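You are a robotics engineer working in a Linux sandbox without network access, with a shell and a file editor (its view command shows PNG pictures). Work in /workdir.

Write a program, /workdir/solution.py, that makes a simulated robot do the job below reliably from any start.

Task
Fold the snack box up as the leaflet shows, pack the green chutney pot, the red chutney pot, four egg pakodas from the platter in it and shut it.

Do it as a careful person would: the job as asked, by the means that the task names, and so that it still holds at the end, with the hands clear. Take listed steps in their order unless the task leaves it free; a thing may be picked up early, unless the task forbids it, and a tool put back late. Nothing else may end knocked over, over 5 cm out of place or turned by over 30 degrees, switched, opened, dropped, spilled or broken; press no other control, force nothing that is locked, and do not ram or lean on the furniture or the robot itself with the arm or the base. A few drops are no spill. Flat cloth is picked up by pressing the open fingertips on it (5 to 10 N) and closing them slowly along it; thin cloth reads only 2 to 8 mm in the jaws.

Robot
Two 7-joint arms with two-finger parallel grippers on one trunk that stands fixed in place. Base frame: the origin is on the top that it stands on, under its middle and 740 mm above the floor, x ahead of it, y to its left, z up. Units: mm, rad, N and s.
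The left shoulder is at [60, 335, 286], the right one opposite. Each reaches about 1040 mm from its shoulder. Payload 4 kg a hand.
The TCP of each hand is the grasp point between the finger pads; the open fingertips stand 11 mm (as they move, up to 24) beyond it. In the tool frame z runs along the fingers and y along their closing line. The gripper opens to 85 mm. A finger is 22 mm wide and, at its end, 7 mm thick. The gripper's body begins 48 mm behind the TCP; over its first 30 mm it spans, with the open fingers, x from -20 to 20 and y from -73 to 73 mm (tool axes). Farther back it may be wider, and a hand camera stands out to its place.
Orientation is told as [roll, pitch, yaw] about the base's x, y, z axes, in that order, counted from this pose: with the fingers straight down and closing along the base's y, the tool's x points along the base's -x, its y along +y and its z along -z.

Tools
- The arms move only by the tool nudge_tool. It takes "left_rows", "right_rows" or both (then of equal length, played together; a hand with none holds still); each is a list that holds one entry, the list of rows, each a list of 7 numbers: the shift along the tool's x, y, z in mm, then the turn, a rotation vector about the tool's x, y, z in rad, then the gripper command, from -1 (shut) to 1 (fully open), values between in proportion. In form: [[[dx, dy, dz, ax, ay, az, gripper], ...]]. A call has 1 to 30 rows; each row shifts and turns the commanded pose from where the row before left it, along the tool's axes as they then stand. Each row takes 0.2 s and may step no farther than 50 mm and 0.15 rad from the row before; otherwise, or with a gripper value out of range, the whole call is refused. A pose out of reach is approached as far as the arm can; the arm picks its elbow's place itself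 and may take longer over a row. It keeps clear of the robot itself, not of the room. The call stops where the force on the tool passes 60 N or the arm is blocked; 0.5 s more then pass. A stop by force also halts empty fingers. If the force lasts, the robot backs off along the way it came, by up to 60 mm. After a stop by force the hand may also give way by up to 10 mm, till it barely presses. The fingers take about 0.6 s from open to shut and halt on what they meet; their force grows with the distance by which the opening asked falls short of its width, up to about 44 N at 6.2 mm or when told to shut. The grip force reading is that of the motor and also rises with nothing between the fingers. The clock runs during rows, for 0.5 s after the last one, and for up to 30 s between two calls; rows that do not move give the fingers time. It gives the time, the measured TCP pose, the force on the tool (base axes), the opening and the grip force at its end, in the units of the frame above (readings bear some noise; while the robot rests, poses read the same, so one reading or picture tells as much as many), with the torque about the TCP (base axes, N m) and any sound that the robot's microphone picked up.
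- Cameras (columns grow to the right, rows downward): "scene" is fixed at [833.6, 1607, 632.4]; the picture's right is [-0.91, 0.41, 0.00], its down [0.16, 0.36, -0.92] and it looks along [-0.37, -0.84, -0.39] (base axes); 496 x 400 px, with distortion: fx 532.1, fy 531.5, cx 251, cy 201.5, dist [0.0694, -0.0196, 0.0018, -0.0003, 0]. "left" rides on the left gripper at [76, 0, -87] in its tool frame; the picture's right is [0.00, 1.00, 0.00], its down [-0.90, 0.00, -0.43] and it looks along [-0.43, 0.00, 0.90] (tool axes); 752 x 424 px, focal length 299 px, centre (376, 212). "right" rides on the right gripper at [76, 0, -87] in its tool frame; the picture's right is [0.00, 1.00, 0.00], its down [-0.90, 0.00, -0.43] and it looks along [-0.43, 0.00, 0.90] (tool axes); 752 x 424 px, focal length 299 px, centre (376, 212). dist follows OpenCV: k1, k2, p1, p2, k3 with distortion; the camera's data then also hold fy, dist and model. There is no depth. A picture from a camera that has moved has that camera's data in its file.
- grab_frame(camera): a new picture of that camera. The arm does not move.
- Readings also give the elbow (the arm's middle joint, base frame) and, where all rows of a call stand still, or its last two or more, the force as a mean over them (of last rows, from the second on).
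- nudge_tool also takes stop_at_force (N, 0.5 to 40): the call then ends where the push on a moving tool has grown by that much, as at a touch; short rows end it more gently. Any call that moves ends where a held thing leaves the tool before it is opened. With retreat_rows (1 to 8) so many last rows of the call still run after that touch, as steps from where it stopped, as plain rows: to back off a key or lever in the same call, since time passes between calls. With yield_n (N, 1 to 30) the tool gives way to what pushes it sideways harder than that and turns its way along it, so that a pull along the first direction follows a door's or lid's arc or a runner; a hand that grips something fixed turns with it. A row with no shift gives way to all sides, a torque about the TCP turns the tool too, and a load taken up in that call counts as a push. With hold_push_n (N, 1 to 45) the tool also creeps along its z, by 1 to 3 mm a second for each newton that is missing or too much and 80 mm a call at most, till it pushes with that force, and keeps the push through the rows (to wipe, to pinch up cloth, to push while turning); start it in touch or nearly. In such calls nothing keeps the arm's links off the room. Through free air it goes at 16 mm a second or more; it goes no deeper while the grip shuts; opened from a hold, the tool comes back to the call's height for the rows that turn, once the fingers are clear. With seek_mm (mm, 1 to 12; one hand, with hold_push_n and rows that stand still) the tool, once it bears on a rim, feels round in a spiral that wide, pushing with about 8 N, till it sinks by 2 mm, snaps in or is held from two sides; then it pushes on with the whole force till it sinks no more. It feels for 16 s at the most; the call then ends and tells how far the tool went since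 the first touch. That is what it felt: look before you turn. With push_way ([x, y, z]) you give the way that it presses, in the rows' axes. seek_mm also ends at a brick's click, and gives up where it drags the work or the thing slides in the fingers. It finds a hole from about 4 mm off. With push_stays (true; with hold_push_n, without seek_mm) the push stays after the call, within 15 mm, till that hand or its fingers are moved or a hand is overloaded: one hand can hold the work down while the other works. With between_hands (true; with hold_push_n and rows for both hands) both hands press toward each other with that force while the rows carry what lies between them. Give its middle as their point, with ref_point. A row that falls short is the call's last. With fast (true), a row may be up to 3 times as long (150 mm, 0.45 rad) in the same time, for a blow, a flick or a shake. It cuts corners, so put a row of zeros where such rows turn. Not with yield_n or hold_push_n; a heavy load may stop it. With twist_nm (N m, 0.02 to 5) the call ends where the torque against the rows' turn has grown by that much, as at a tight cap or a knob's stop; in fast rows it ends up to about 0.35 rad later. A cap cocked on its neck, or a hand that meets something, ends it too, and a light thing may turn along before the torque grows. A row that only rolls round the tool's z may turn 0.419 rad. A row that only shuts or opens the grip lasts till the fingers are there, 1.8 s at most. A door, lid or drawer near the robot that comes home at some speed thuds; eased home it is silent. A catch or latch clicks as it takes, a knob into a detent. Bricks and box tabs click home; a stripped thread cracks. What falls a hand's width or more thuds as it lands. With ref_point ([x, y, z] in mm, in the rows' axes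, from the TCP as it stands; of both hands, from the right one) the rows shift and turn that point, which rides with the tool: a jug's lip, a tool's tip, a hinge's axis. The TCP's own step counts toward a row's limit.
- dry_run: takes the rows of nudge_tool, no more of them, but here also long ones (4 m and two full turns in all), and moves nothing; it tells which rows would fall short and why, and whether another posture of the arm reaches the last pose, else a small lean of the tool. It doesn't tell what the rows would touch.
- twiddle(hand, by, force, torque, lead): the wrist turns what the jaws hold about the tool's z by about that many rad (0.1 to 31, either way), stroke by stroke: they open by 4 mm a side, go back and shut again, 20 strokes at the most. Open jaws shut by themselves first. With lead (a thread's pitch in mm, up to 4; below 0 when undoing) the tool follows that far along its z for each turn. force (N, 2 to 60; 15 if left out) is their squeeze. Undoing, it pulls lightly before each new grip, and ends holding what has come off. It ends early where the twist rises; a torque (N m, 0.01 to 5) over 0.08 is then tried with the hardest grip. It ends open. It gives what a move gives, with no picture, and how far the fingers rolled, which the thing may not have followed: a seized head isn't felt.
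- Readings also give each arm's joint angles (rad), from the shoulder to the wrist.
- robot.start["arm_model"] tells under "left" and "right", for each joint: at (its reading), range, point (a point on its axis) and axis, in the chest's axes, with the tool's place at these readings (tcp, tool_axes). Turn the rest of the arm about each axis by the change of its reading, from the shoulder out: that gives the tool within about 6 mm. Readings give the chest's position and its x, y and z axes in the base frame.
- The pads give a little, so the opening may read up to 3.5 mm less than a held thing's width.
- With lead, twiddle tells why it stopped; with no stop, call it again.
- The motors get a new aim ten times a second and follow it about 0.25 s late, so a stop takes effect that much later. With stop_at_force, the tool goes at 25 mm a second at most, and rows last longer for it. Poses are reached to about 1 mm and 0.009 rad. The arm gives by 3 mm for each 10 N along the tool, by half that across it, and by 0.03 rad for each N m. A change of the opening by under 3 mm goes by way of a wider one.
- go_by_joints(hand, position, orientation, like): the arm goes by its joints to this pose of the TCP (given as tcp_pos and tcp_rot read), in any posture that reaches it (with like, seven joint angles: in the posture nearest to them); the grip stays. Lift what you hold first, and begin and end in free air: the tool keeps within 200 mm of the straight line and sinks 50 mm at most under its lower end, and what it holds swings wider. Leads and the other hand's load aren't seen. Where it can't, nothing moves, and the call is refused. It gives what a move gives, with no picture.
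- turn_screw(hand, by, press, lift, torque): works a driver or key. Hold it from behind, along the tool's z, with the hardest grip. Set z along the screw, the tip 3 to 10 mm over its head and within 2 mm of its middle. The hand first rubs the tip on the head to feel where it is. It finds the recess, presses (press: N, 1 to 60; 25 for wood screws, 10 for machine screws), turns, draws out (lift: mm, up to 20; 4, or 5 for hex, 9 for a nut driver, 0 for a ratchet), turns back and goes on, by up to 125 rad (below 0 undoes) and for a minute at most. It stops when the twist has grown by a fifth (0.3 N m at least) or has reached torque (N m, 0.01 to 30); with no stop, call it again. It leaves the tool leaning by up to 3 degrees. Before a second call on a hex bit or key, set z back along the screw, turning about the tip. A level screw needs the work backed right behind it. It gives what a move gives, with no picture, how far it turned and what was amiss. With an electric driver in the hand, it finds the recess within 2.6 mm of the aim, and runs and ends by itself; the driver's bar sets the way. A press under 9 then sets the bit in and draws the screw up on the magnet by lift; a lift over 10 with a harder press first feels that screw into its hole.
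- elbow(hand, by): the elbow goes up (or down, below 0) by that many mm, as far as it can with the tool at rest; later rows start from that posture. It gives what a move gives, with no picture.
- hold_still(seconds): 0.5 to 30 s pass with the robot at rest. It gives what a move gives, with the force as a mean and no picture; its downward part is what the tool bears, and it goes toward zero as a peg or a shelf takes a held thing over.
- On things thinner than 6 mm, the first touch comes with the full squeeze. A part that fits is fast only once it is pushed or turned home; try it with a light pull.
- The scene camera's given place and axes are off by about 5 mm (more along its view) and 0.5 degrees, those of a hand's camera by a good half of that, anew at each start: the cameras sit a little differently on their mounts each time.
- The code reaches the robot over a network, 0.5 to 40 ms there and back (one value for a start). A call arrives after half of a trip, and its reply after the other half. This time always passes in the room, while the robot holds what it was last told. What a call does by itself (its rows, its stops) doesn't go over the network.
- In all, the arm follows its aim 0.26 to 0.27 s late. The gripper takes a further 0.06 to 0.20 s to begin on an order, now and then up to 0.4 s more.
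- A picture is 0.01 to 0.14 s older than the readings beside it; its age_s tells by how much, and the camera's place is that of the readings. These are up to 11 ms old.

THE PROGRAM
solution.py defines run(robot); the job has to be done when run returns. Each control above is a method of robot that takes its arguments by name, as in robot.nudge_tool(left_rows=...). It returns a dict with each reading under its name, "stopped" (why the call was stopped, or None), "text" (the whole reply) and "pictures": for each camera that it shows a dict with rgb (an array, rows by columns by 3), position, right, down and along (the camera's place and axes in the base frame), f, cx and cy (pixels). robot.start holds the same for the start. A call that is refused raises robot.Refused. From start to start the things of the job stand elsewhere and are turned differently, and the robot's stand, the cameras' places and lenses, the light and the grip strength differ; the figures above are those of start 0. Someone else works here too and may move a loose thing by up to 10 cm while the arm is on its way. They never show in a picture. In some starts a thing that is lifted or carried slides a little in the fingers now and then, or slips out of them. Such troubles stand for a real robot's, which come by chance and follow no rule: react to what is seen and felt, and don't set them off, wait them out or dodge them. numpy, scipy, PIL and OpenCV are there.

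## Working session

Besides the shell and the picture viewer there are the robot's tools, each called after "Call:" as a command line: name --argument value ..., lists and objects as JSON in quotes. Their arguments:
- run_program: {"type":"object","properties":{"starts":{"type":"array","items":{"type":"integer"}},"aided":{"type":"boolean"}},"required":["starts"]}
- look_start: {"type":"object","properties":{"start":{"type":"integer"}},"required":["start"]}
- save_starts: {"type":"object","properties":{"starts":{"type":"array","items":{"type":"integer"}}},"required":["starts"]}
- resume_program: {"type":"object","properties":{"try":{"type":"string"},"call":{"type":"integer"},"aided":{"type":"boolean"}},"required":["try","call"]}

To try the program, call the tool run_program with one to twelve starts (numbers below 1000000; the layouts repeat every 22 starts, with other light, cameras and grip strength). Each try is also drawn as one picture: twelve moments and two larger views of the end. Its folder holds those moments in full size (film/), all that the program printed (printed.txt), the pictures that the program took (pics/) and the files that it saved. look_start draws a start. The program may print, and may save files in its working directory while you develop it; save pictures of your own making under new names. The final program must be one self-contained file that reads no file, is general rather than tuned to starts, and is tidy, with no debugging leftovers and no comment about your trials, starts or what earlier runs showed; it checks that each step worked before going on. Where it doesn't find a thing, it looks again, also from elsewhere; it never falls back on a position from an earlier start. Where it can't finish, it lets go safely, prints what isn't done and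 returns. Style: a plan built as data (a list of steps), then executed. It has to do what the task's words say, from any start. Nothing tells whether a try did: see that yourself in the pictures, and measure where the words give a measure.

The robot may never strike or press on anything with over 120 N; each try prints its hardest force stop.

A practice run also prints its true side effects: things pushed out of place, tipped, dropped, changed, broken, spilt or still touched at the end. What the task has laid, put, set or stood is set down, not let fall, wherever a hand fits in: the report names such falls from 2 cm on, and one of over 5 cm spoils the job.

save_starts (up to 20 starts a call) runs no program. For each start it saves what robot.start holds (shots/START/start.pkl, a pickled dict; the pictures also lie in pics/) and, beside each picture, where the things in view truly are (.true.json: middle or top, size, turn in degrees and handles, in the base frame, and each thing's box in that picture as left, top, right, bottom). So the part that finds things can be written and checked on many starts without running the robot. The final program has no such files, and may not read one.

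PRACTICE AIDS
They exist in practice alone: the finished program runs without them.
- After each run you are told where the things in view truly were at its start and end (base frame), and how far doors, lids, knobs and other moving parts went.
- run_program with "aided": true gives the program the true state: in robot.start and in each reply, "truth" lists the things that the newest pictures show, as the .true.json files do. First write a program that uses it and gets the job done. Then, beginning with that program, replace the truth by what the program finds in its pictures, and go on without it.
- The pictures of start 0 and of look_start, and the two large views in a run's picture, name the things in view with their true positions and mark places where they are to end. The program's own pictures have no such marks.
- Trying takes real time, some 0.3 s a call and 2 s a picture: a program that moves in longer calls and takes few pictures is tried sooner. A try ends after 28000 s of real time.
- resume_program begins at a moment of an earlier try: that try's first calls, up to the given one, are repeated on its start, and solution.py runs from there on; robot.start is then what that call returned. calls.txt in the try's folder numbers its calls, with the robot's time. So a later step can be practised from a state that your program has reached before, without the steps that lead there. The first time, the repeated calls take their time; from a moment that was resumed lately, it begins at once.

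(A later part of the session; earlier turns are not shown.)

```bash
cd /workdir; cat dev/parts/g_job.py
```

```text
# ---------------------------------------------------------------- the job

CARRY_HEIGHT = 70.0     # how high the food is lifted on its way
FOOD_OPENING = 64.0
LOOKS = 5               # at a thing that does not show
ATTEMPTS = 8            # at a step


def hovering(tool, opening, rise=0.0):
    """The pose at least some way straight above, with the fingertips over the walls."""
    tip = tool[2, 3] + fingertip(opening) * tool[2, 2] - tip_reach(tool[:3, :3], UP, opening)
    return shifted(tool, max(rise, HOVER - tip) * UP)


def displacement(first, second):
    """How far the corners of the box's floor lie apart at two places."""
    corners = PANELS['floor'].outline
    return np.linalg.norm(carry(first, corners) - carry(second, corners), axis=1).max()


class Job:
    def __init__(self, robot):
        self.arms = Arms(robot)
        self.eyes = Eyes(robot, self.arms)
        self.rng = np.random.default_rng(0)
        self.room = self.box = None
        self.angles, self.packed = {}, []
        self.todo = [list(steps) for steps in PLAN]
        self.failures = 0

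    # ---- getting about

    def travel(self, goals, openings=None, carrying=None):
        """Takes hands to their goals through free air; plans anew if the robot keeps them from a pose on the way."""
        arms = self.arms
        openings = arms.opening | (openings or {})
        widest = {hand: max(openings[hand], arms.opening[hand]) for hand in HANDS}
        for attempt in range(3):
            arms.settle()
            starts = {hand: arms.tool(hand) for hand in HANDS}
            free = [hand for hand in HANDS
                    if hand in goals or starts[hand][2, 3] > HOVER - 12 and hand not in arms.pressing]
            route = Route(self.room, self.box, self.angles, widest, free, carrying).plan(starts, goals, self.rng)
            pace = {} if carrying or attempt else {'stride': 75, 'swing': 0.3, 'fast': True}
            stopped = arms.play(route, openings, carrying=bool(carrying), **pace)
            if not stopped:
                return
            if stopped != OUT_OF_REACH:
                break
            for hand in route:
                arms.mind_elbow(hand)
        raise Stuck(f'the arm stopped: {stopped}', goals if stopped == OUT_OF_REACH else {})

    def let_go(self):
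        """Lifts a hand that holds the box down."""
        arms = self.arms
        for hand, seat in list(arms.pressing.items()):
            del arms.pressing[hand]
            goal = shifted(hovering(seat, arms.opening[hand], 14), 8 * UP)
            for path in ([shifted(seat, 14 * UP), goal], [goal]):
                arms.settle()
                if arms.tool(hand)[2, 3] < goal[2, 3] - 8:
                    arms.follow({hand: path})

    def back_off(self):
        """Opens fingers that pinch something and lifts both hands off the work."""
        arms = self.arms
        for hand in (hand for hand in HANDS if hand not in arms.pressing):
            arms.settle()
            if arms.width(hand) > 1.2 and arms.squeeze(hand) > 4:
                arms.play({hand: [arms.aim[hand]] * 4}, {hand: min(max(34, arms.width(hand) + 12), FULL_OPENING)})
            arms.play({hand: [hovering(arms.aim[hand], arms.opening[hand], 15)]})
        self.let_go()

    def make_way(self, worker, tools, target=None):
        """A goal for the idle hand, if it would be in the way of the other one at these poses, or in its view of a
        target."""
        arms, idle = self.arms, other(worker)
        bodies = self.room.freedom(worker, tools, hand_spheres(FULL_OPENING))[1].reshape(-1, 3)
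        radii = np.tile(BODY_RADII, len(tools))
        if target is not None:
            bodies = np.vstack([bodies, np.linspace((tools[0] @ CAMERA_POSE)[:3, 3], target, 4)[1:]])
            radii = np.r_[radii, 70, 130, 170]
        azimuths = azimuth_of(self.box[:3, 3] - SHOULDER[idle]) + np.arange(-100, 101, 10)
        spots = np.array([arms.tool(idle)] + [
            pose(SHOULDER[idle] * [1, 1, 0] + reach * level(azimuth) + height * UP, tool_axes(-UP, level(azimuth + roll)))
            for azimuth, reach, height, roll in product(azimuths, range(220, 630, 80), (180, 260, 340), (-70, 0, 70))])
        free, body = self.room.freedom(idle, spots, hand_spheres(arms.opening[idle]))
        apart = sphere_gap(body, BODY_RADII, bodies, radii)
        apart = np.minimum(apart, card_gap(carry(np.linalg.inv(self.box), body), BODY_RADII, self.angles) + 15)
        if apart[0] > 25 and spots[0, 2, 3] > 110:
            return {}
        passing = sphere_gap(self.underway(idle, spots), BODY_RADII, self.underway(worker, tools[:1]), BODY_RADII).min(0)
        inside = np.minimum(self.room.on_table(spots[:, None, :3, 3]) + 150, -self.room.depth(spots[:, :3, 3]))
        scores = (np.minimum(np.minimum(apart - 25, inside), 15) + 5 * np.minimum(free - 12, 0)
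                  + 0.5 * np.minimum(passing, 0) - 2 * self.effort(idle, spots))
        return {idle: spots[1 + scores[1:].argmax()]}

    def underway(self, hand, goals):
        """The spheres of an arm at some moments of its plain way to each of the goals."""
        postures = np.linspace(posture_for(hand, self.arms.tool(hand)[None])[0], posture_for(hand, goals)[0], 6)[1:-1]
        return self.room.freedom(hand, tool_for(hand, postures), hand_spheres(self.arms.opening[hand]))[1]

    # ---- looking

    def go_and_view(self, points, unlike=(), hands=HANDS, distances=(280, 350)):
        """Takes a hand to where its camera sees some points well, and gives the picture. Views like those of the
        pictures in unlike count for less."""
        arms, options = self.arms, []
        self.let_go()
        for hand in hands:
            tools, costs = viewpoints(hand, points.mean(0), distances)
            free, body = self.room.freedom(hand, tools, hand_spheres(FULL_OPENING))
            free = np.minimum(free, card_gap(carry(np.linalg.inv(self.box), body), BODY_RADII, self.angles) - 10)
            scores = (30 * share_in_view(tools, points, arms.opening[hand]) - costs + 0.3 * np.minimum(free, 12)
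                      - travel_time(hand, arms.tool(hand), tools))
            for picture in unlike:
                scores -= 3 * ((tools @ CAMERA_POSE)[:, :3, 0] @ picture.place[:3, 0] + 1) ** 2
            ranks = np.flatnonzero(free > 2)[np.argsort(-scores[free > 2])]
            options += [(scores[rank] - 3 * count, hand, tools[rank]) for count, rank in enumerate(ranks[:24:8])]
        for _, hand, tool in sorted(options, key=lambda option: -option[0]):
            try:
                self.travel({hand: tool, **self.make_way(hand, tool[None], points.mean(0))})
                return self.eyes.take(hand)
            except NoWay:
                continue
        raise Trouble('no hand can get a view of the work')

    def inspect(self, guesses=(), panels=()):
        """Looks at the box from above, to find its place and how its panels stand; gives the last picture. The
        angles are like one of some guesses, but for some panels."""
        shown = {'floor'}.union(*(family(name) | {PANELS[name].parent} for name in panels or ['left wall', 'right wall']))
        pictures = []
        for attempt in range(LOOKS):
            points = carry(self.box, card_points(self.angles, sorted(shown), 45))
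            pictures.append(self.go_and_view(points, pictures, distances=(400, 470) if attempt % 2 else (280, 350)))
            scene = self.eyes.take('scene')
            for views in ([pictures[-1], scene], [*pictures[-2:], scene])[:attempt + 1]:
                found = find_box(views, self.room, self.box, guesses or [self.angles], panels)
                if found and displacement(found[0], self.box) < 40:
                    self.box, self.angles = found
                    self.room = track_room(scene, self.room, self.box, self.angles)
                    return pictures[-1]
            self.box = search_box([*pictures[-2:], scene], self.room, self.box, guesses or [self.angles])
        raise Trouble('the box is not to be seen')

    def glance(self, hands):
        """Makes sure from where the hands hover that the box has not been moved."""
        before = self.box
        self.box = track_box([self.eyes.take(camera) for camera in (*hands, 'scene')], self.room, before, self.angles)
        if displacement(before, self.box) > 12:
            raise Trouble('the box is not where it was')

    # ---- getting ready

    def survey(self, pictures):
        """Finds the blank, the leaflet, the platter and the table; the hands look about if that takes more."""
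        arms = self.arms
        for swing in (0, 40, -80, 40):
            if swing:
                arms.follow({hand: [arms.aim[hand] @ pose([0, 0, 0], turn(UP, swing))] for hand in HANDS})
                pictures = pictures + [self.eyes.take(camera) for camera in HANDS]
            found = survey(pictures)
            if found:
                self.box, self.room = found
                return
        raise Trouble('the blank, the platter and the leaflet are not all to be seen')

    def stand_up(self, hand):
        """Brings an arm that is not in the posture that the planning assumes into it, over the work."""
        arms, start = self.arms, self.arms.tool(hand)
        height = LEAFLET[2] + 70
        arms.settle()
        arms.play({hand: [shifted(start, (height - start[2, 3]) * UP - 57 * self.room.leaflet[:3, 1])]})
        azimuth = azimuth_of(self.box[:3, 3] - SHOULDER[hand])
        for rise, reach, short in product((0, 50), (500, 570), (5, 12, 22)):
            way = level(azimuth + np.sign(SHOULDER[hand][1]) * short)
            spot = SHOULDER[hand] * [1, 1, 0] + reach * way + (height + rise) * UP
            with suppress(arms.robot.Refused):
                return arms.take_posture(hand, pose(spot, tool_axes(-UP, way)))
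        raise Trouble(f'the {hand} arm finds no way to the work')

    def calibrate(self, hand):
        """Learns how a hand's camera sits on its mount, from views of the blank that differ in their turn; gives
        the pictures."""
        pictures = []
        for distances in ((380, 450), (200, 260), (200, 260)):
            points = carry(self.box, card_points(self.angles, step=45))
            pictures.append(self.go_and_view(points, pictures, [hand], distances))
            found = find_box(pictures[-1:], self.room, self.box, [{}], [])
            if found:
                self.box = found[0]
            else:
                self.survey([self.eyes.first['scene'], self.eyes.take('scene'), *pictures])
        place = calibrate(pictures, self.room, self.box, 10)
        if place is None:
            raise Trouble(f'the {hand} camera does not see the blank well')
        self.box = place
        return pictures

    def get_ready(self):
        """Finds the things roughly, then calibrates the cameras on the blank and finds the things well."""
        pictures = list(self.eyes.first.values())
        self.survey(pictures + [self.eyes.take(camera) for camera in self.eyes.first if self.failures])
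        for hand in HANDS:
            if ELBOW_SWIVEL[hand] and not self.failures or self.arms.astray(hand):
                self.stand_up(hand)
        for hand in HANDS:
            pictures += self.calibrate(hand)
        scenes = [pictures[0], self.eyes.take('scene')]
        if calibrate(scenes, self.room, self.box, 0.01) is None:
            calibrate(scenes[1:], self.room, self.box, 0.01)
        self.room = find_room(pictures + scenes[1:], self.box, self.room.leaflet, 0) or self.room

    # ---- sliding the box

    def slide(self, hand, grip, places, openings):
        """Pinches the card and leads the box through some places."""
        arms, wide, tight = self.arms, openings[0], openings[-1]
        self.travel({hand: hovering(self.box @ grip[0], wide), **self.make_way(hand, places[::3] @ grip[-1])},
                    {hand: wide})
        self.glance([hand])
        arms.follow({hand: self.box @ grip})
        if tight:       # the fingertips have to stay down in the slots
            grip = shifted(grip, arms.bear_on(hand, -UP, 10))
        arms.grip(hand, tight)
        if not 1.5 < arms.width(hand) - tight < 14:
            raise Trouble('the fingers have missed the card')
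        try:
            arms.follow({hand: shifted(places, 1.5 * UP) @ grip[-1]}, carrying=True)
        finally:
            self.box = flat_pose(*flat_place(arms.tool(hand) @ np.linalg.inv(grip[-1])))
        arms.follow({hand: self.box @ grip[[-1, -1, -1, -1, 0]]}, {hand: tight + np.array([0, 18, 18, 18, 18])})

    def move_box(self):
        """Slides the box to where the hands have room for the steps that are due, and for the next ones too. It
        stays if it offers no grip or if there is no such place."""
        angles, later = self.angles, []
        grips = sliding_grips(angles, 18 if self.packed else 26)
        for before, steps in zip(self.todo, self.todo[1:]):
            for step in before:
                angles = step.after(angles)
            if len(later) < 5 and (isinstance(before[0], Fold) or isinstance(steps[0], Fold)):
                later += [self.stroke_for(step, angles) for step in steps]
        due = [self.stroke_for(step, self.angles) for step in self.todo[0]]
        for slack, budget in ((0, 60), (4, 60), (8, 60), (8, np.inf)) if len(grips.costs) else ():
            slides = Slides(self.room, self.box, self.angles, grips, slack)
            node = slides.best_for(due, later, budget)
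            if node is not None:
                for leg in slides.legs_to(node):
                    self.slide(*leg, grips.openings)
                    self.inspect()
                return

    def stroke_for(self, step, angles):
        if isinstance(step, Fold):
            return step.maker(step.panel, angles)
        spots = carry(self.room.platter, np.array(list(product((-40, 40), (-80, 80), [25]))))
        tools = np.array([[pose(spot, leaning(lean, azimuth, level(azimuth + 90))) for spot in spots]
                          for lean, azimuth in product((0, 20), range(0, 360, 30))])
        bare = replace(self.room, platter_height=-99)
        reach = {hand: bare.freedom(hand, tools, hand_spheres(FOOD_OPENING))[0].max(0).min() for hand in HANDS}
        return Stroke(packing_choices(SLOTS), hands=[hand for hand in HANDS if reach[hand] >= min(0, max(reach.values()))])

    def room_for(self, step):
        """Whether the hands have room for a step here, and how well."""
        pick = self.stroke_for(step, self.angles).best(self.room, self.box, self.effort)
        return (pick.room > 0, pick.score) if pick else (False, -np.inf)

    # ---- strokes

    def effort(self, hand, tools):
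        """What it costs to get to some poses. After a failure, chance has a say, so that other stances get a try."""
        return 1.5 * travel_time(hand, self.arms.tool(hand), tools) + self.rng.uniform(0, 2 * self.failures, len(tools))

    def hold_down(self, hand, seat, force):
        arms = self.arms
        arms.settle()
        arms.follow({hand: [shifted(seat, rise * UP) for rise in (12, 4, -2)]})
        arms.pressing[hand] = seat
        arms.press(hand, force)
        if arms.force(hand)[2] < 0.6 * force:
            raise Trouble('the holding hand finds nothing to press on')

    def begin(self, stroke):
        """Takes the hands to a stroke and holds the box down; gives the working hand and both hands' paths."""
        pick = stroke.best(self.room, self.box, self.effort)
        if pick is None or pick.room < -6:
            raise Trouble('the hands have no room there')
        worker, holder = pick.hand, other(pick.hand)
        paths = {worker: stroke.work.paths[pick.work], holder: stroke.hold.paths[pick.hold]}
        openings = {worker: stroke.work.openings[0], holder: stroke.hold.openings[0]}
        self.travel({hand: hovering(self.box @ paths[hand][0], openings[hand]) for hand in HANDS}, openings)
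        self.glance([holder, worker])
        if stroke.force:
            self.hold_down(holder, self.box @ paths[holder][0], stroke.force)
        return worker, self.box @ paths[worker], self.box @ paths[holder]

    def perform(self, stroke):
        """Plays a stroke up to its peak, lets the crease set there and plays the rest."""
        (hand, path, _), openings = self.begin(stroke), stroke.work.openings
        start = 0 if stroke.strut is None else BEARING
        if start:
            self.arms.follow({hand: path[:start]})
            shift = self.arms.bear_on(hand, self.box[:3, :3] @ unit(stroke.strut), np.linalg.norm(stroke.strut))
            path[start:, :3, 3] += np.interp(np.arange(len(path) - start), [8, 14], [1, 0])[:, None] * shift
        self.arms.follow({hand: path[start:stroke.peak]}, {hand: openings[start:stroke.peak]})
        if not openings.any():
            self.push_home(hand)
        if stroke.dwell:
            self.arms.wait(stroke.dwell)
        self.arms.follow({hand: path[stroke.peak:]}, {hand: openings[stroke.peak:]})

    def push_home(self, hand):
        """Makes up for the arm's give, till the fingertip stands where it was sent."""
        arms, tip = self.arms, fingertip(0) * UP[None]
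        wanted = carry(arms.aim[hand], tip)[0]
        for _ in range(5):
            missing = wanted - carry(arms.tool(hand), tip)[0]
            if np.linalg.norm(missing) < 1.8 or np.linalg.norm(arms.force(hand)) > 26:
                break
            arms.follow({hand: [shifted(arms.aim[hand], min(1.3 * np.linalg.norm(missing), 6) * unit(missing))]})

    def lock(self, stroke):
        """Rolls the inner wall down and presses on its top, while the fingers that pinch it draw it into its slots."""
        arms = self.arms
        fork, path, holds = self.begin(stroke)
        presser = other(fork)
        arms.heard.clear()
        arms.follow({fork: path}, {fork: stroke.work.openings})
        self.let_go()
        self.travel({presser: shifted(holds[-1], 22 * UP)})
        self.hold_down(presser, holds[-1], 36)
        for opening, depth in ((6, 0), (6, 4), (6, 8), (13, 3), (5, 3), (5, 8), (13, 3), (0, 3), (13, 3)):
            if arms.heard.count('click') < 2:
                arms.follow({fork: [shifted(path[-1], -depth * UP)] * 3}, {fork: opening})
        arms.grip(fork, 34)
        self.let_go()
        arms.follow({fork: [shifted(path[-1], rise * UP) for rise in (20, 66)]})

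    def shut(self, stroke):
        """Leads the lid over and presses it home; the other hand holds the box, then tucks the flap in."""
        arms = self.arms
        pusher, path, tucks = self.begin(stroke)
        tucker, touch = other(pusher), stroke.peak - len(TUCKING) + 1
        if stroke.force:
            arms.follow({pusher: path[:stroke.handover]})
            del arms.pressing[tucker]
            arms.settle()
            arms.follow({tucker: [shifted(arms.tool(tucker), 24 * UP)]})
            arms.settle()
        arms.follow({pusher: path[stroke.handover:touch + 1], tucker: tucks[stroke.handover:touch + 1]}, stride=15)
        self.tuck(pusher, path[touch], tucks[touch], tucks[touch + 1])
        arms.follow({pusher: path[touch + 2:stroke.peak - 2], tucker: tucks[touch + 2:stroke.peak - 2]}, stride=10)
        bar = 6.5 + self.failures
        if (arms.force(pusher)[2] > bar or arms.play({pusher: path[[stroke.peak - 2]]}, stop_at_force=bar - 1)
                or arms.force(pusher)[2] > bar):
            arms.follow({pusher: path[[touch + 1]]})
            raise Trouble('the flap has not gone in')
        arms.follow({pusher: path[[stroke.peak - 1]]})
        arms.wait(stroke.dwell)
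        arms.follow({pusher: path[stroke.peak:]})

    def tuck(self, pusher, bearing, start, end):
        """Pushes the flap's edge in. It sticks to the fingers and so lifts the lid; the hand on the lid gives way,
        but bears on it enough to keep the box from sliding."""
        arms, tucker, lid, felt = self.arms, other(pusher), TUCKING[0][0], []
        origin, inward = lid_point(89, lid, 118)
        for tool in np.linspace(start, end, 13)[1:]:
            push = -arms.force(pusher) @ self.box[:3, :3] @ inward
            lid -= 0.25 * max(push - 4, 0)
            shift = self.box[:3, :3] @ (lid_point(89, lid, 118)[0] - origin)
            arms.follow({pusher: [shifted(bearing, shift)], tucker: [tool]})
            felt.append(arms.force(tucker) @ self.box[:3, 0])
        if np.mean(felt[-4:]) < 1.1 - 0.2 * self.failures:
            arms.follow({tucker: [shifted(start, 8 * UP)]})
            raise Trouble('the flap has slipped off the fingers')

    def fold(self, step):
        getattr(self, step.action)(self.stroke_for(step, self.angles))
        outcomes, self.angles = step.outcomes(self.angles), step.after(self.angles)
        self.inspect(outcomes, step.watched())
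        if not step.done(self.angles):
            raise Trouble(f'the {step.panel} stands at {self.angles[step.panel]:.0f} degrees')

    # ---- the food

    def piece_at(self, picture, kind, spot, reach):
        """The foot of a piece of some kind that shows within reach of a spot, or None."""
        return next((foot for what, foot in find_food(picture, self.room, self.box, spot, reach + 40, False)
                     if what == kind and np.linalg.norm((foot - spot)[:2]) < reach), None)

    def is_packed(self, picture, step):
        return self.piece_at(picture, step.kind, carry(self.box, SLOTS)[step.slot], 18) is not None

    def look_for(self, kind):
        """Where a piece of a kind stands that is not yet packed, and where the other pieces stand."""
        pictures = []
        for attempt in range(LOOKS):
            points = carry(self.room.platter, np.array(list(product((-1, 0, 1), (-1, 0, 1), [1]))) * PLATTER)
            if attempt:
                points = np.linspace(points, carry(self.box, SLOTS[[0, 1, 2, 3, 4, 5, 0, 1, 2]]), LOOKS)[attempt]
            pictures.append(self.go_and_view(points, pictures, distances=(420, 490) if attempt else (280, 350)))
            self.room = track_room(pictures[-1], self.room, self.box, self.angles)
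            pieces = find_food(pictures[-1], self.room, self.box, points.mean(0), 300, True)
            stowed = carry(self.box, SLOTS[self.packed])
            for index, (what, foot) in enumerate(pieces):
                if what == kind and (np.linalg.norm(stowed - foot, axis=1) > 20).all():
                    return foot, np.array([spot for _, spot in pieces[:index] + pieces[index + 1:]]).reshape(-1, 3)
        raise Trouble(f'no {kind} piece is to be seen')

    def food_grips(self, foot, neighbours, slot):
        """The hand, and its poses for taking a piece of food and for setting it down at a slot in the box."""
        ways, options = packing_choices(SLOTS[[slot]]), []
        bare = replace(self.room, platter_height=-99)
        stands = np.array([pose(foot, turn(UP, azimuth)) @ pose(-SLOTS[slot]) for azimuth in range(0, 360, 10)])
        puts, takes = self.box @ ways.keys, stands @ ways.keys
        for hand in HANDS:
            free, body = bare.freedom(hand, takes, hand_spheres(FOOD_OPENING))
            free = np.minimum(free, card_gap(carry(np.linalg.inv(self.box), body), BODY_RADII, self.angles) + 8)
            if len(neighbours):
                free = np.minimum(free, sphere_gap(body[..., :10, :], HAND_RADII[:10], neighbours + 13 * UP, 14))
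            free = np.minimum(np.minimum(free, bare.freedom(hand, puts, ways.spheres)[0]), 15)
            scores = (free + 3 * np.minimum(free, 0) - ways.costs[:, None] - travel_time(hand, puts, takes)
                      - travel_time(hand, self.arms.tool(hand), takes))
            way, stand = np.unravel_index(scores.argmax(), scores.shape)
            options.append((scores.max(), free[way, stand], hand, takes[way, stand], puts[way, 0]))
        _, free, hand, take, put = max(options, key=lambda option: option[0])
        if free < -8:
            raise Trouble('the food is out of reach')
        return hand, take, put

    def close_in(self, hand, take, kind, foot):
        """Lowers the open fingers round a piece, making sure on the way that it stands where it was seen; gives
        the pose for taking it."""
        arms = self.arms
        for rise in (CARRY_HEIGHT, FOOD_HEIGHT + 1):
            arms.follow({hand: [shifted(take, rise * UP)]})
            seen = self.piece_at(self.eyes.take(hand), kind, foot, 15)
            if seen is None:
                raise Trouble('the food is not where it was')
            if rise == CARRY_HEIGHT or kind != 'pakoda':        # a pakoda's middle is hard to tell from close by
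                take, foot = shifted(take, seen - foot), seen
        if arms.play({hand: [shifted(take, rise * UP) for rise in (24, 18, 12, 6, 0)]}, stop_at_force=2.5):
            raise Trouble('the fingers have met something beside the food')
        return take

    def pack(self, step):
        arms = self.arms
        foot, neighbours = self.look_for(step.kind)
        hand, take, put = self.food_grips(foot, neighbours, step.slot)
        self.travel({hand: shifted(take, CARRY_HEIGHT * UP), **self.make_way(hand, np.array([take, put]))},
                    {hand: FOOD_OPENING})
        take = self.close_in(hand, take, step.kind, foot)
        arms.grasp(hand)
        try:
            arms.follow({hand: [shifted(take, rise * UP) for rise in (8, 30, CARRY_HEIGHT)]}, carrying=True)
            self.travel({hand: shifted(put, CARRY_HEIGHT * UP)}, carrying=hand)
            put = np.linalg.inv(self.box) @ put
            self.glance([hand])
            arms.set_down(hand, self.box @ put)
        except Trouble:
            self.put_back(hand, take)
            raise
        if not self.is_packed(self.eyes.take(hand), step):
            raise Trouble('the food does not show at its place in the box')

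    def put_back(self, hand, take):
        """Sets a piece that is still in the fingers down where it was taken, or else right below."""
        arms = self.arms
        if arms.holds_food(hand):
            try:
                self.travel({hand: shifted(take, CARRY_HEIGHT * UP)}, carrying=hand)
            except Trouble:
                take = shifted(arms.tool(hand), (FOOD_HEIGHT / 2 - arms.tool(hand)[2, 3]) * UP)
            arms.set_down(hand, take, arms.tool(hand)[2, 3] - take[2, 3])

    # ---- the whole of it

    def next_step(self):
        """The due step that is easiest here. The box is moved first if a step does not fit, and as early as can be,
        since it gets about less easily with each panel that stands up."""
        steps = self.todo[0]
        fits = [self.room_for(step) for step in steps]
        if not (all if steps in PLAN else any)(fit for fit, _ in fits):
            self.move_box()
            fits = [self.room_for(step) for step in steps]
        return steps[fits.index(max(fits))]

    def tick_off(self, step):
        self.failures = 0
        self.room.shunned.clear()
        if isinstance(step, Pack):
            self.packed.append(step.slot)
        self.todo[0].remove(step)
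        if not self.todo[0]:
            self.todo.pop(0)

    def recover(self, step):
        """Gets clear after a failure and takes stock; tells whether the step has worked after all."""
        self.back_off()
        for hand in HANDS:
            self.arms.mind_elbow(hand)
            if self.arms.astray(hand, 170 if self.failures < 2 else 110):
                self.stand_up(hand)
        if isinstance(step, Fold):
            self.inspect(step.outcomes(self.angles), step.watched())
            return step.done(self.angles)
        picture = self.inspect()
        return step is not None and self.is_packed(picture, step)

    def work(self):
        step, ready = None, False
        while self.todo:
            try:
                if not ready:
                    self.get_ready()
                    ready, self.failures = True, 0
                if not (self.failures and self.recover(step)):
                    step = None
                    step = self.next_step()
                    (self.fold if isinstance(step, Fold) else self.pack)(step)
                self.tick_off(step)
            except (Trouble, self.arms.robot.Refused) as trouble:
                print(f'{step.title if step else "get set"}: {trouble}')
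                self.failures += 1
                if isinstance(trouble, Stuck) and ready:
                    self.room.shunned += [(hand, carry(tool, -WRIST * UP[None])[0])
                                          for hand, tool in trouble.tools.items()]
                if self.failures > ATTEMPTS:
                    raise Trouble('too many attempts have failed') from trouble


def run(robot):
    job = Job(robot)
    try:
        job.work()
        print('The box is folded, packed and shut.')
    except (Trouble, robot.Refused) as trouble:
        with suppress(Trouble, robot.Refused):
            job.back_off()
        print(f'Stopped, since {trouble}. Not done:', '; '.join(step.title for steps in job.todo for step in steps))
```

```bash
cd /workdir; cat dev/aid.py; cat dev/lib.py; for f in b_strokes:218 c_motion:251 e_sight:78 e_sight:98 e_sight:142 e_sight:147 e_sight:194 e_sight:231 e_sight:494 e_sight:517 f_steps:133; do n=${f#*:}; echo "--- $f"; sed -n "$((n-1)),$((n+1))p" dev/parts/${f%:*}.py; done
```

```text
exec(open('/workdir/dev/lib.py').read())
T0=time.time(); import traceback
def pname(n): return n[10:].replace('side','wall').replace('lid wing','wing').replace('lid front flap','lid flap')
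class Spy:
    """logs calls"""
    def __init__(s,robot):
        s.r=robot; s.start=robot.start; s.Refused=robot.Refused; s.job=None; s.n=0; s.truth={}; s.seen=[]; s.tag=''; s.loud=False; s.clock=0
    def absorb(s,r):
        t=r.get('truth') or []; s.seen=t['things'] if isinstance(t,dict) else t
        for x in s.seen: s.truth[x['name']]=x
    def __getattr__(s,k):
        f=getattr(s.r,k)
        def g(**kw):
            r=f(**kw); s.n+=1; j=s.job; s.clock=r.get('clock',s.clock)
            if k=='grab_frame':
                s.absorb(r); p=dict(r['pictures'][kw['camera']]); p['rgb']=cv2.imencode('.png',p['rgb'])[1]
                pickle.dump(dict(shot=p,camera=kw['camera'],truth=s.seen,all=dict(s.truth),tag=s.tag or ' '.join(f.name for f in traceback.extract_stack() if f.name in('glance','inspect','pack','look_for','calibrate','recover')),reading={a:b for a,b in {**j.arms.reading,**r}.items() if a not in('pictures','truth','arm_model')},
                    box=j.box,angles=dict(j.angles),packed=list(j.packed),mounts=dict(j.eyes.mounts),room=None if j.room is None else (j.room.leaflet,j.room.platter,j.room.table)),open(f"p{s.n:03d}_{kw['camera']}.pkl",'wb'))
            else:
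                odd=[l.replace('out of reach, approached as far as the arm can','OOR')[:140] for l in r['text'].split('\n') if l and not l.startswith(('hardest press','stops so','left_','right_','clock','chest','left joints','right joints','stopped'))]
                o=f"#{s.n} t{r['clock']:.0f} {k[:4]}{len((kw.get('left_rows') or kw.get('right_rows') or [[]])[0])}"
                B=j.box if j is not None and j.box is not None else np.eye(4)
                for h in HANDS:
                    if h+'_rows' in kw or kw.get('hand')==h or k=='hold_still' or (j and h in j.arms.pressing):
                        R=Rotation.from_euler('xyz',r[h+'_tcp_rot']).as_matrix()@DOWN_POSE
                        tp=carry(np.linalg.inv(B),(np.array(r[h+'_tcp_pos'])+R[:,2]*fingertip(r[h+'_opening']))[None])[0]
                        F=B[:3,:3].T@r[h+'_ft_force']
                        o+=f" | {h[0].upper()} {tp[0]:.0f},{tp[1]:.0f},{tp[2]:.0f} F{F[0]:.0f},{F[1]:.0f},{F[2]:.0f} w{r[h+'_opening']:.0f} g{r[h+'_finger_force']:.0f} de{np.linalg.norm(arm_spheres(h,posture_for(h,pose(r[h+'_tcp_pos'],R))[0])[2]-r[h+'_elbow']):.0f}"
                o=' '.join([o,re.sub(r'stopped in row (\d+) .(.)\w+ hand.: the held thing left the tool.*',r'LT\1\2',r['stopped'] or '').split('; the commanded')[0][:110],*odd]); log(o)
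                pickle.dump({'n':s.n,**{a:b for a,b in r.items() if a not in('pictures','truth')}},open('log.pkl','ab'))
                if s.loud or r['stopped'] and 'left the tool' not in r['stopped'] and 'stop_at_force' not in kw: print(o)
            return r
        return g
def log(o): open('log.txt','a').write(o+'\n')
def true_angles(things): return {pname(x['name']):x['now'] for x in things if 'now' in x}
def true_box(seen,all_):
    """box pose from hinge pivots"""
    b=next((x for x in seen if x['name']=='snack box'),None)
    if b is None: return None
    M=tpose(b,-90); A=[np.zeros(2)]; Bp=[b['centre'][:2]]; F=panel_frames(true_angles(all_.values()))
    for x in seen:
        n=pname(x['name'])
        if n in('left wall','right wall','front wall','back wall','lid','lid flap','inner wall') and 'pivot' in x:
            A.append(carry(F[n],PANELS[n].hinge[None])[0,:2]); Bp.append(x['pivot'][:2])
    A=np.array(A); Bp=np.array(Bp,float)
    if len(A)>2 and np.abs(carry(M,np.c_[A,0*A[:,0]])[:,:2]-Bp).max()<8:
        a=A-A.mean(0); c=Bp-Bp.mean(0); h=np.degrees(np.arctan2((a[:,0]*c[:,1]-a[:,1]*c[:,0]).sum(),(a*c).sum()))
        M=flat_pose(*(Bp.mean(0)-turn(UP,h)[:2,:2]@A.mean(0)),h)
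    return M
def short(n): return {'left wing':'lwg','right wing':'rwg'}.get(n) or ''.join(w[0] for w in n.split())
KIND={'green chutney pot':'green','red chutney pot':'red','egg pakoda':'pakoda'}
def true_food(seen): return [(KIND[x['name']],np.array([*x['centre'][:2],x['foot_top_z'][0]],float)) for x in seen if x['name'] in KIND]
def keep(j):
    a=j.arms; e=j.eyes
    pickle.dump(dict(box=j.box,angles=j.angles,packed=j.packed,room=(j.room.leaflet,j.room.platter,j.room.table),todo=[[t.title for t in g] for g in j.todo],opening=a.opening,swivel=dict(ELBOW_SWIVEL),truth=j.robot.truth,
        eyes={k:v for k,v in vars(e).items() if k in('mounts','kinds')}),open(f'state_{j.robot.n}.pkl','wb'))
def restore(j,run,call):
    st=pickle.load(open(f'/workdir/runs/{run}/state_{call}.pkl','rb')); by={t.title:t for g in PLAN for t in g}
    j.box,j.angles,j.packed,j.room=st['box'],st['angles'],st['packed'],Room(*st['room']); j.todo=[[by[t] for t in g] for g in st['todo']]
    j.arms.opening=st['opening']; j.robot.truth=st['truth']; j.robot.n+=call; vars(j.eyes).update(st['eyes'])
    j.get_ready=lambda:None; j.arms.mind_elbow('left'); j.arms.mind_elbow('right')
def dev_run(robot,resume=None,until=None,loud=False,patch={}):
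    global Job
    spy=Spy(robot); spy.loud=loud
    if resume: spy.start=dict(spy.hold_still(seconds=0.5),pictures={c:robot.grab_frame(camera=c)['pictures'][c] for c in('scene',*HANDS)}); spy.n+=3
    Base=Job
    class DevJob(Base):
        def __init__(j,r):
            Base.__init__(j,r); j.robot=r; spy.job=j; j.told={}; j.line=[]
            if resume: restore(j,*resume)
        def report(j,what):
            a=true_angles(spy.truth.values()); new={k:v for k,v in j.angles.items() if abs(v-j.told.get(k,0))>5}; ch=' '.join(f'{short(k)}{v:.0f}'+(f'/{a[k]:.0f}' if abs(v-a.get(k,v))>4 else '') for k,v in new.items())
            j.told.update(new); b=true_box(spy.seen,spy.truth)
            o=f"@{spy.n} {what}: {ch}"+(f" e{displacement(b,j.box):.0f}" if b is not None and displacement(b,j.box)>3 else ''); log(o+f' t{spy.clock:.0f} [{time.time()-T0:.0f}s]'); j.line.append(o); keep(j)
        def tick_off(j,step):
            Base.tick_off(j,step); j.report(short(getattr(step,'panel','pack')))
            if until and step.title.startswith(until): raise Trouble('dev stop')
        def get_ready(j):
            Base.get_ready(j); T=spy.truth; j.report('cal '+' '.join(f"{np.linalg.norm(getattr(j.room,a)[:2,3]-T[n]['centre'][:2]):.0f}" for a,n in(('leaflet','snack box leaflet'),('platter','platter')) if n in T))
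        def move_box(j): Base.move_box(j); j.report('move '+','.join(str(round(x)) for x in flat_place(j.box)))
        def recover(j,step):
            r=Base.recover(j,step); j.report('recover'); return r
    for k,v in patch.items(): setattr(DevJob,k,v)
    Job=DevJob
    try: final_run(spy)
    finally: print(' | '.join(spy.job.line),f'[t{spy.clock:.0f}, {time.time()-T0:.0f}s]')
final_run=run
def load(f):
    d=pickle.load(open(f,'rb')); d['shot']['rgb']=cv2.imdecode(d['shot']['rgb'],1); return d

def peek(j,tag,cam='scene'):
    j.robot.tag='peek'; j.robot.grab_frame(camera=cam); j.robot.tag=''; a=true_angles(j.robot.seen); b=true_box(j.robot.seen,j.robot.truth)
    ch=' '.join(f'{short(k)}{v:.0f}' for k,v in a.items() if abs(v-j.told.get(k,0))>1.5); j.told.update({k:v for k,v in a.items() if abs(v-j.told.get(k,0))>1.5})
    d=flat_place(np.linalg.inv(j.box)@b) if b is not None else [0,0,0]
    o=f'  ~{tag}: {ch}'+(f' d{d[0]:.0f},{d[1]:.0f},{d[2]:.1f}' if np.abs(d).max()>1 else ''); log(o)
    if j.robot.loud: print(o)
import glob,pickle,json,time,sys,os
_src=''.join(open(f).read() for f in sorted(glob.glob('/workdir/dev/parts/*.py')))
open('/tmp/built_%d.py'%os.getuid(),'w').write(_src)
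exec(compile(_src,'/tmp/built_%d.py'%os.getuid(),'exec'))
np.set_printoptions(precision=1,suppress=True,linewidth=200)
def truths(n):
    T={}
    for f in glob.glob(f'/workdir/shots/{n}/pics/*.true.json'):
        for x in json.load(open(f))['things']: T[x['name']]=x
    return T
def tpose(x,dy=0): return flat_pose(*x['centre'][:2],x['yaw']+dy)
def layouts():
    out={}
    for f in glob.glob('/workdir/shots/*/pics/*.true.json'):
        for x in json.load(open(f))['things']: out.setdefault(int(f.split('/')[3])%22,{})[x['name']]=x
    out[1].setdefault('snack box leaflet',{'centre':[-190,200,0],'yaw':93}); out[13].setdefault('snack box leaflet',{'centre':[460,130,0],'yaw':-130})
    return out
def true_table(n):
    r=np.sqrt(.5); n%=22
    if n==1: return np.array([[1,0,-310],[-1,0,-470],[0,-1,-452],[0,1,-900.]])
    if n==4: return np.array([[1,0,-700],[-1,0,-62],[0,1,-428],[0,-1,-900.]])
    if n==9: return np.array([[1,0,-650],[-1,0,-122],[0,1,-376],[0,-1,-900.]])
    return np.array([[-r,r,-275],[r,-r,-480],[r,r,-940],[-r,-r,-200.]])
def world(n):
    T=layouts()[n%22]; box=tpose(T['snack box'],-90); l=tpose(T['snack box leaflet']); p=tpose(T['platter'])
    return box,Room(l,p,true_table(n))
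--- b_strokes:218
        tips = [lid_point(slope - bent, bent + slope / 9, 173.6, v)[0] - FINGER_HALF_WIDTH * ahead
                + (28 - slope / 10 - tip_reach(axes, down)) * down for slope in np.linspace(16 + bent / 2, 82 - tilt, 10)]
        tips = [tips[0] + [-36, 0, 90], tips[0] + [-18, 0, 0]] + tips if leading else []
--- c_motion:251
            spread = min(0.3 + attempt / 60, 1.3) * np.array([0.5, 0.2, 90, 0.25, 0.25, 0.5])
            aim = ends[0] + rng.uniform(0, 1, (2, 1)) * (ends[1] - ends[0]) + spread * rng.normal([0, 1, 0, 0, 1, 0], 1, (2, 6))
            way = self.nearest(grown, np.where(movers[:, None], aim, ends[0]))
--- e_sight:78
            rgb = cv2.remap(rgb, *maps, cv2.INTER_LINEAR, borderMode=cv2.BORDER_REPLICATE)
        colours = np.log(cv2.GaussianBlur(rgb, (0, 0), 0.7) + 8) @ np.float32([[1 / 3, 1, 0], [1 / 3, -1, 1], [1 / 3, 0, -1]])
        some = colours[::COARSE, ::COARSE].reshape(-1, 3)
--- e_sight:98
        """Pixels of points in the camera's frame; those behind it land far outside."""
        return np.where(local[..., 2:] > 10, local[..., :2] / np.maximum(local[..., 2:], 10), 9) * self.lens.diagonal()[:2] + self.lens[:2, 2]

--- e_sight:142
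def balanced(inner, outer):
    return np.vstack([inner, outer]), np.r_[np.full(len(inner), 0.5 / len(inner)), np.full(len(outer), -0.5 / len(outer))]

--- e_sight:147
    """Points of the table on either side of the rim of the card's outline, for an eye in the box frame."""
    grid = np.stack(np.meshgrid(np.arange(-480, 330, step), np.arange(-280, 281, step), [CARD / 2], indexing='ij'), -1)[:, :, 0]
    covered = np.isfinite(depths(grid.reshape(-1, 3) - eye, card_polygons(np.eye(4), angles) - eye)).any(0)
--- e_sight:194
    steps = np.array(steps, float)
    axes = [centre + step * np.arange(-(half // step), half // step + 1) for centre, half, step in zip(middle, span, steps)]
    places = np.stack(np.meshgrid(*axes), -1).reshape(-1, 3)
--- e_sight:231
            if panel.parent and hinged <= {name}:
                rows += [(index, start + (end - start) * (k + 0.5) / count, along, out, not hinged) for k in range(count)]
    return Rim(*map(np.array, zip(*rows)))
--- e_sight:494
        patterns = [pattern_views([view], white_evidence,
                                  card_pattern((np.linalg.inv(rough) @ view[0].place)[:3, 3], angles))[0] for view in views]
        rough = hunt(patterns, flat_place(rough), *NEARBY)[0]
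--- e_sight:517
            return None
    return (place, angles) if well_seen([view for view in views if view[0].camera in HANDS], place, angles, 25) else None

--- f_steps:133
    [Fold('roll the inner wall down till its tabs click', 'front wall', lock_stroke, 'lock', 82, 90,
          LOCKED | {'left wall': 89, 'right wall': 89}, mishaps=({'front wall': 53, 'wall top': 45, 'inner wall': 74},))],
    [ear('left', 'back'), ear('right', 'back')],
```

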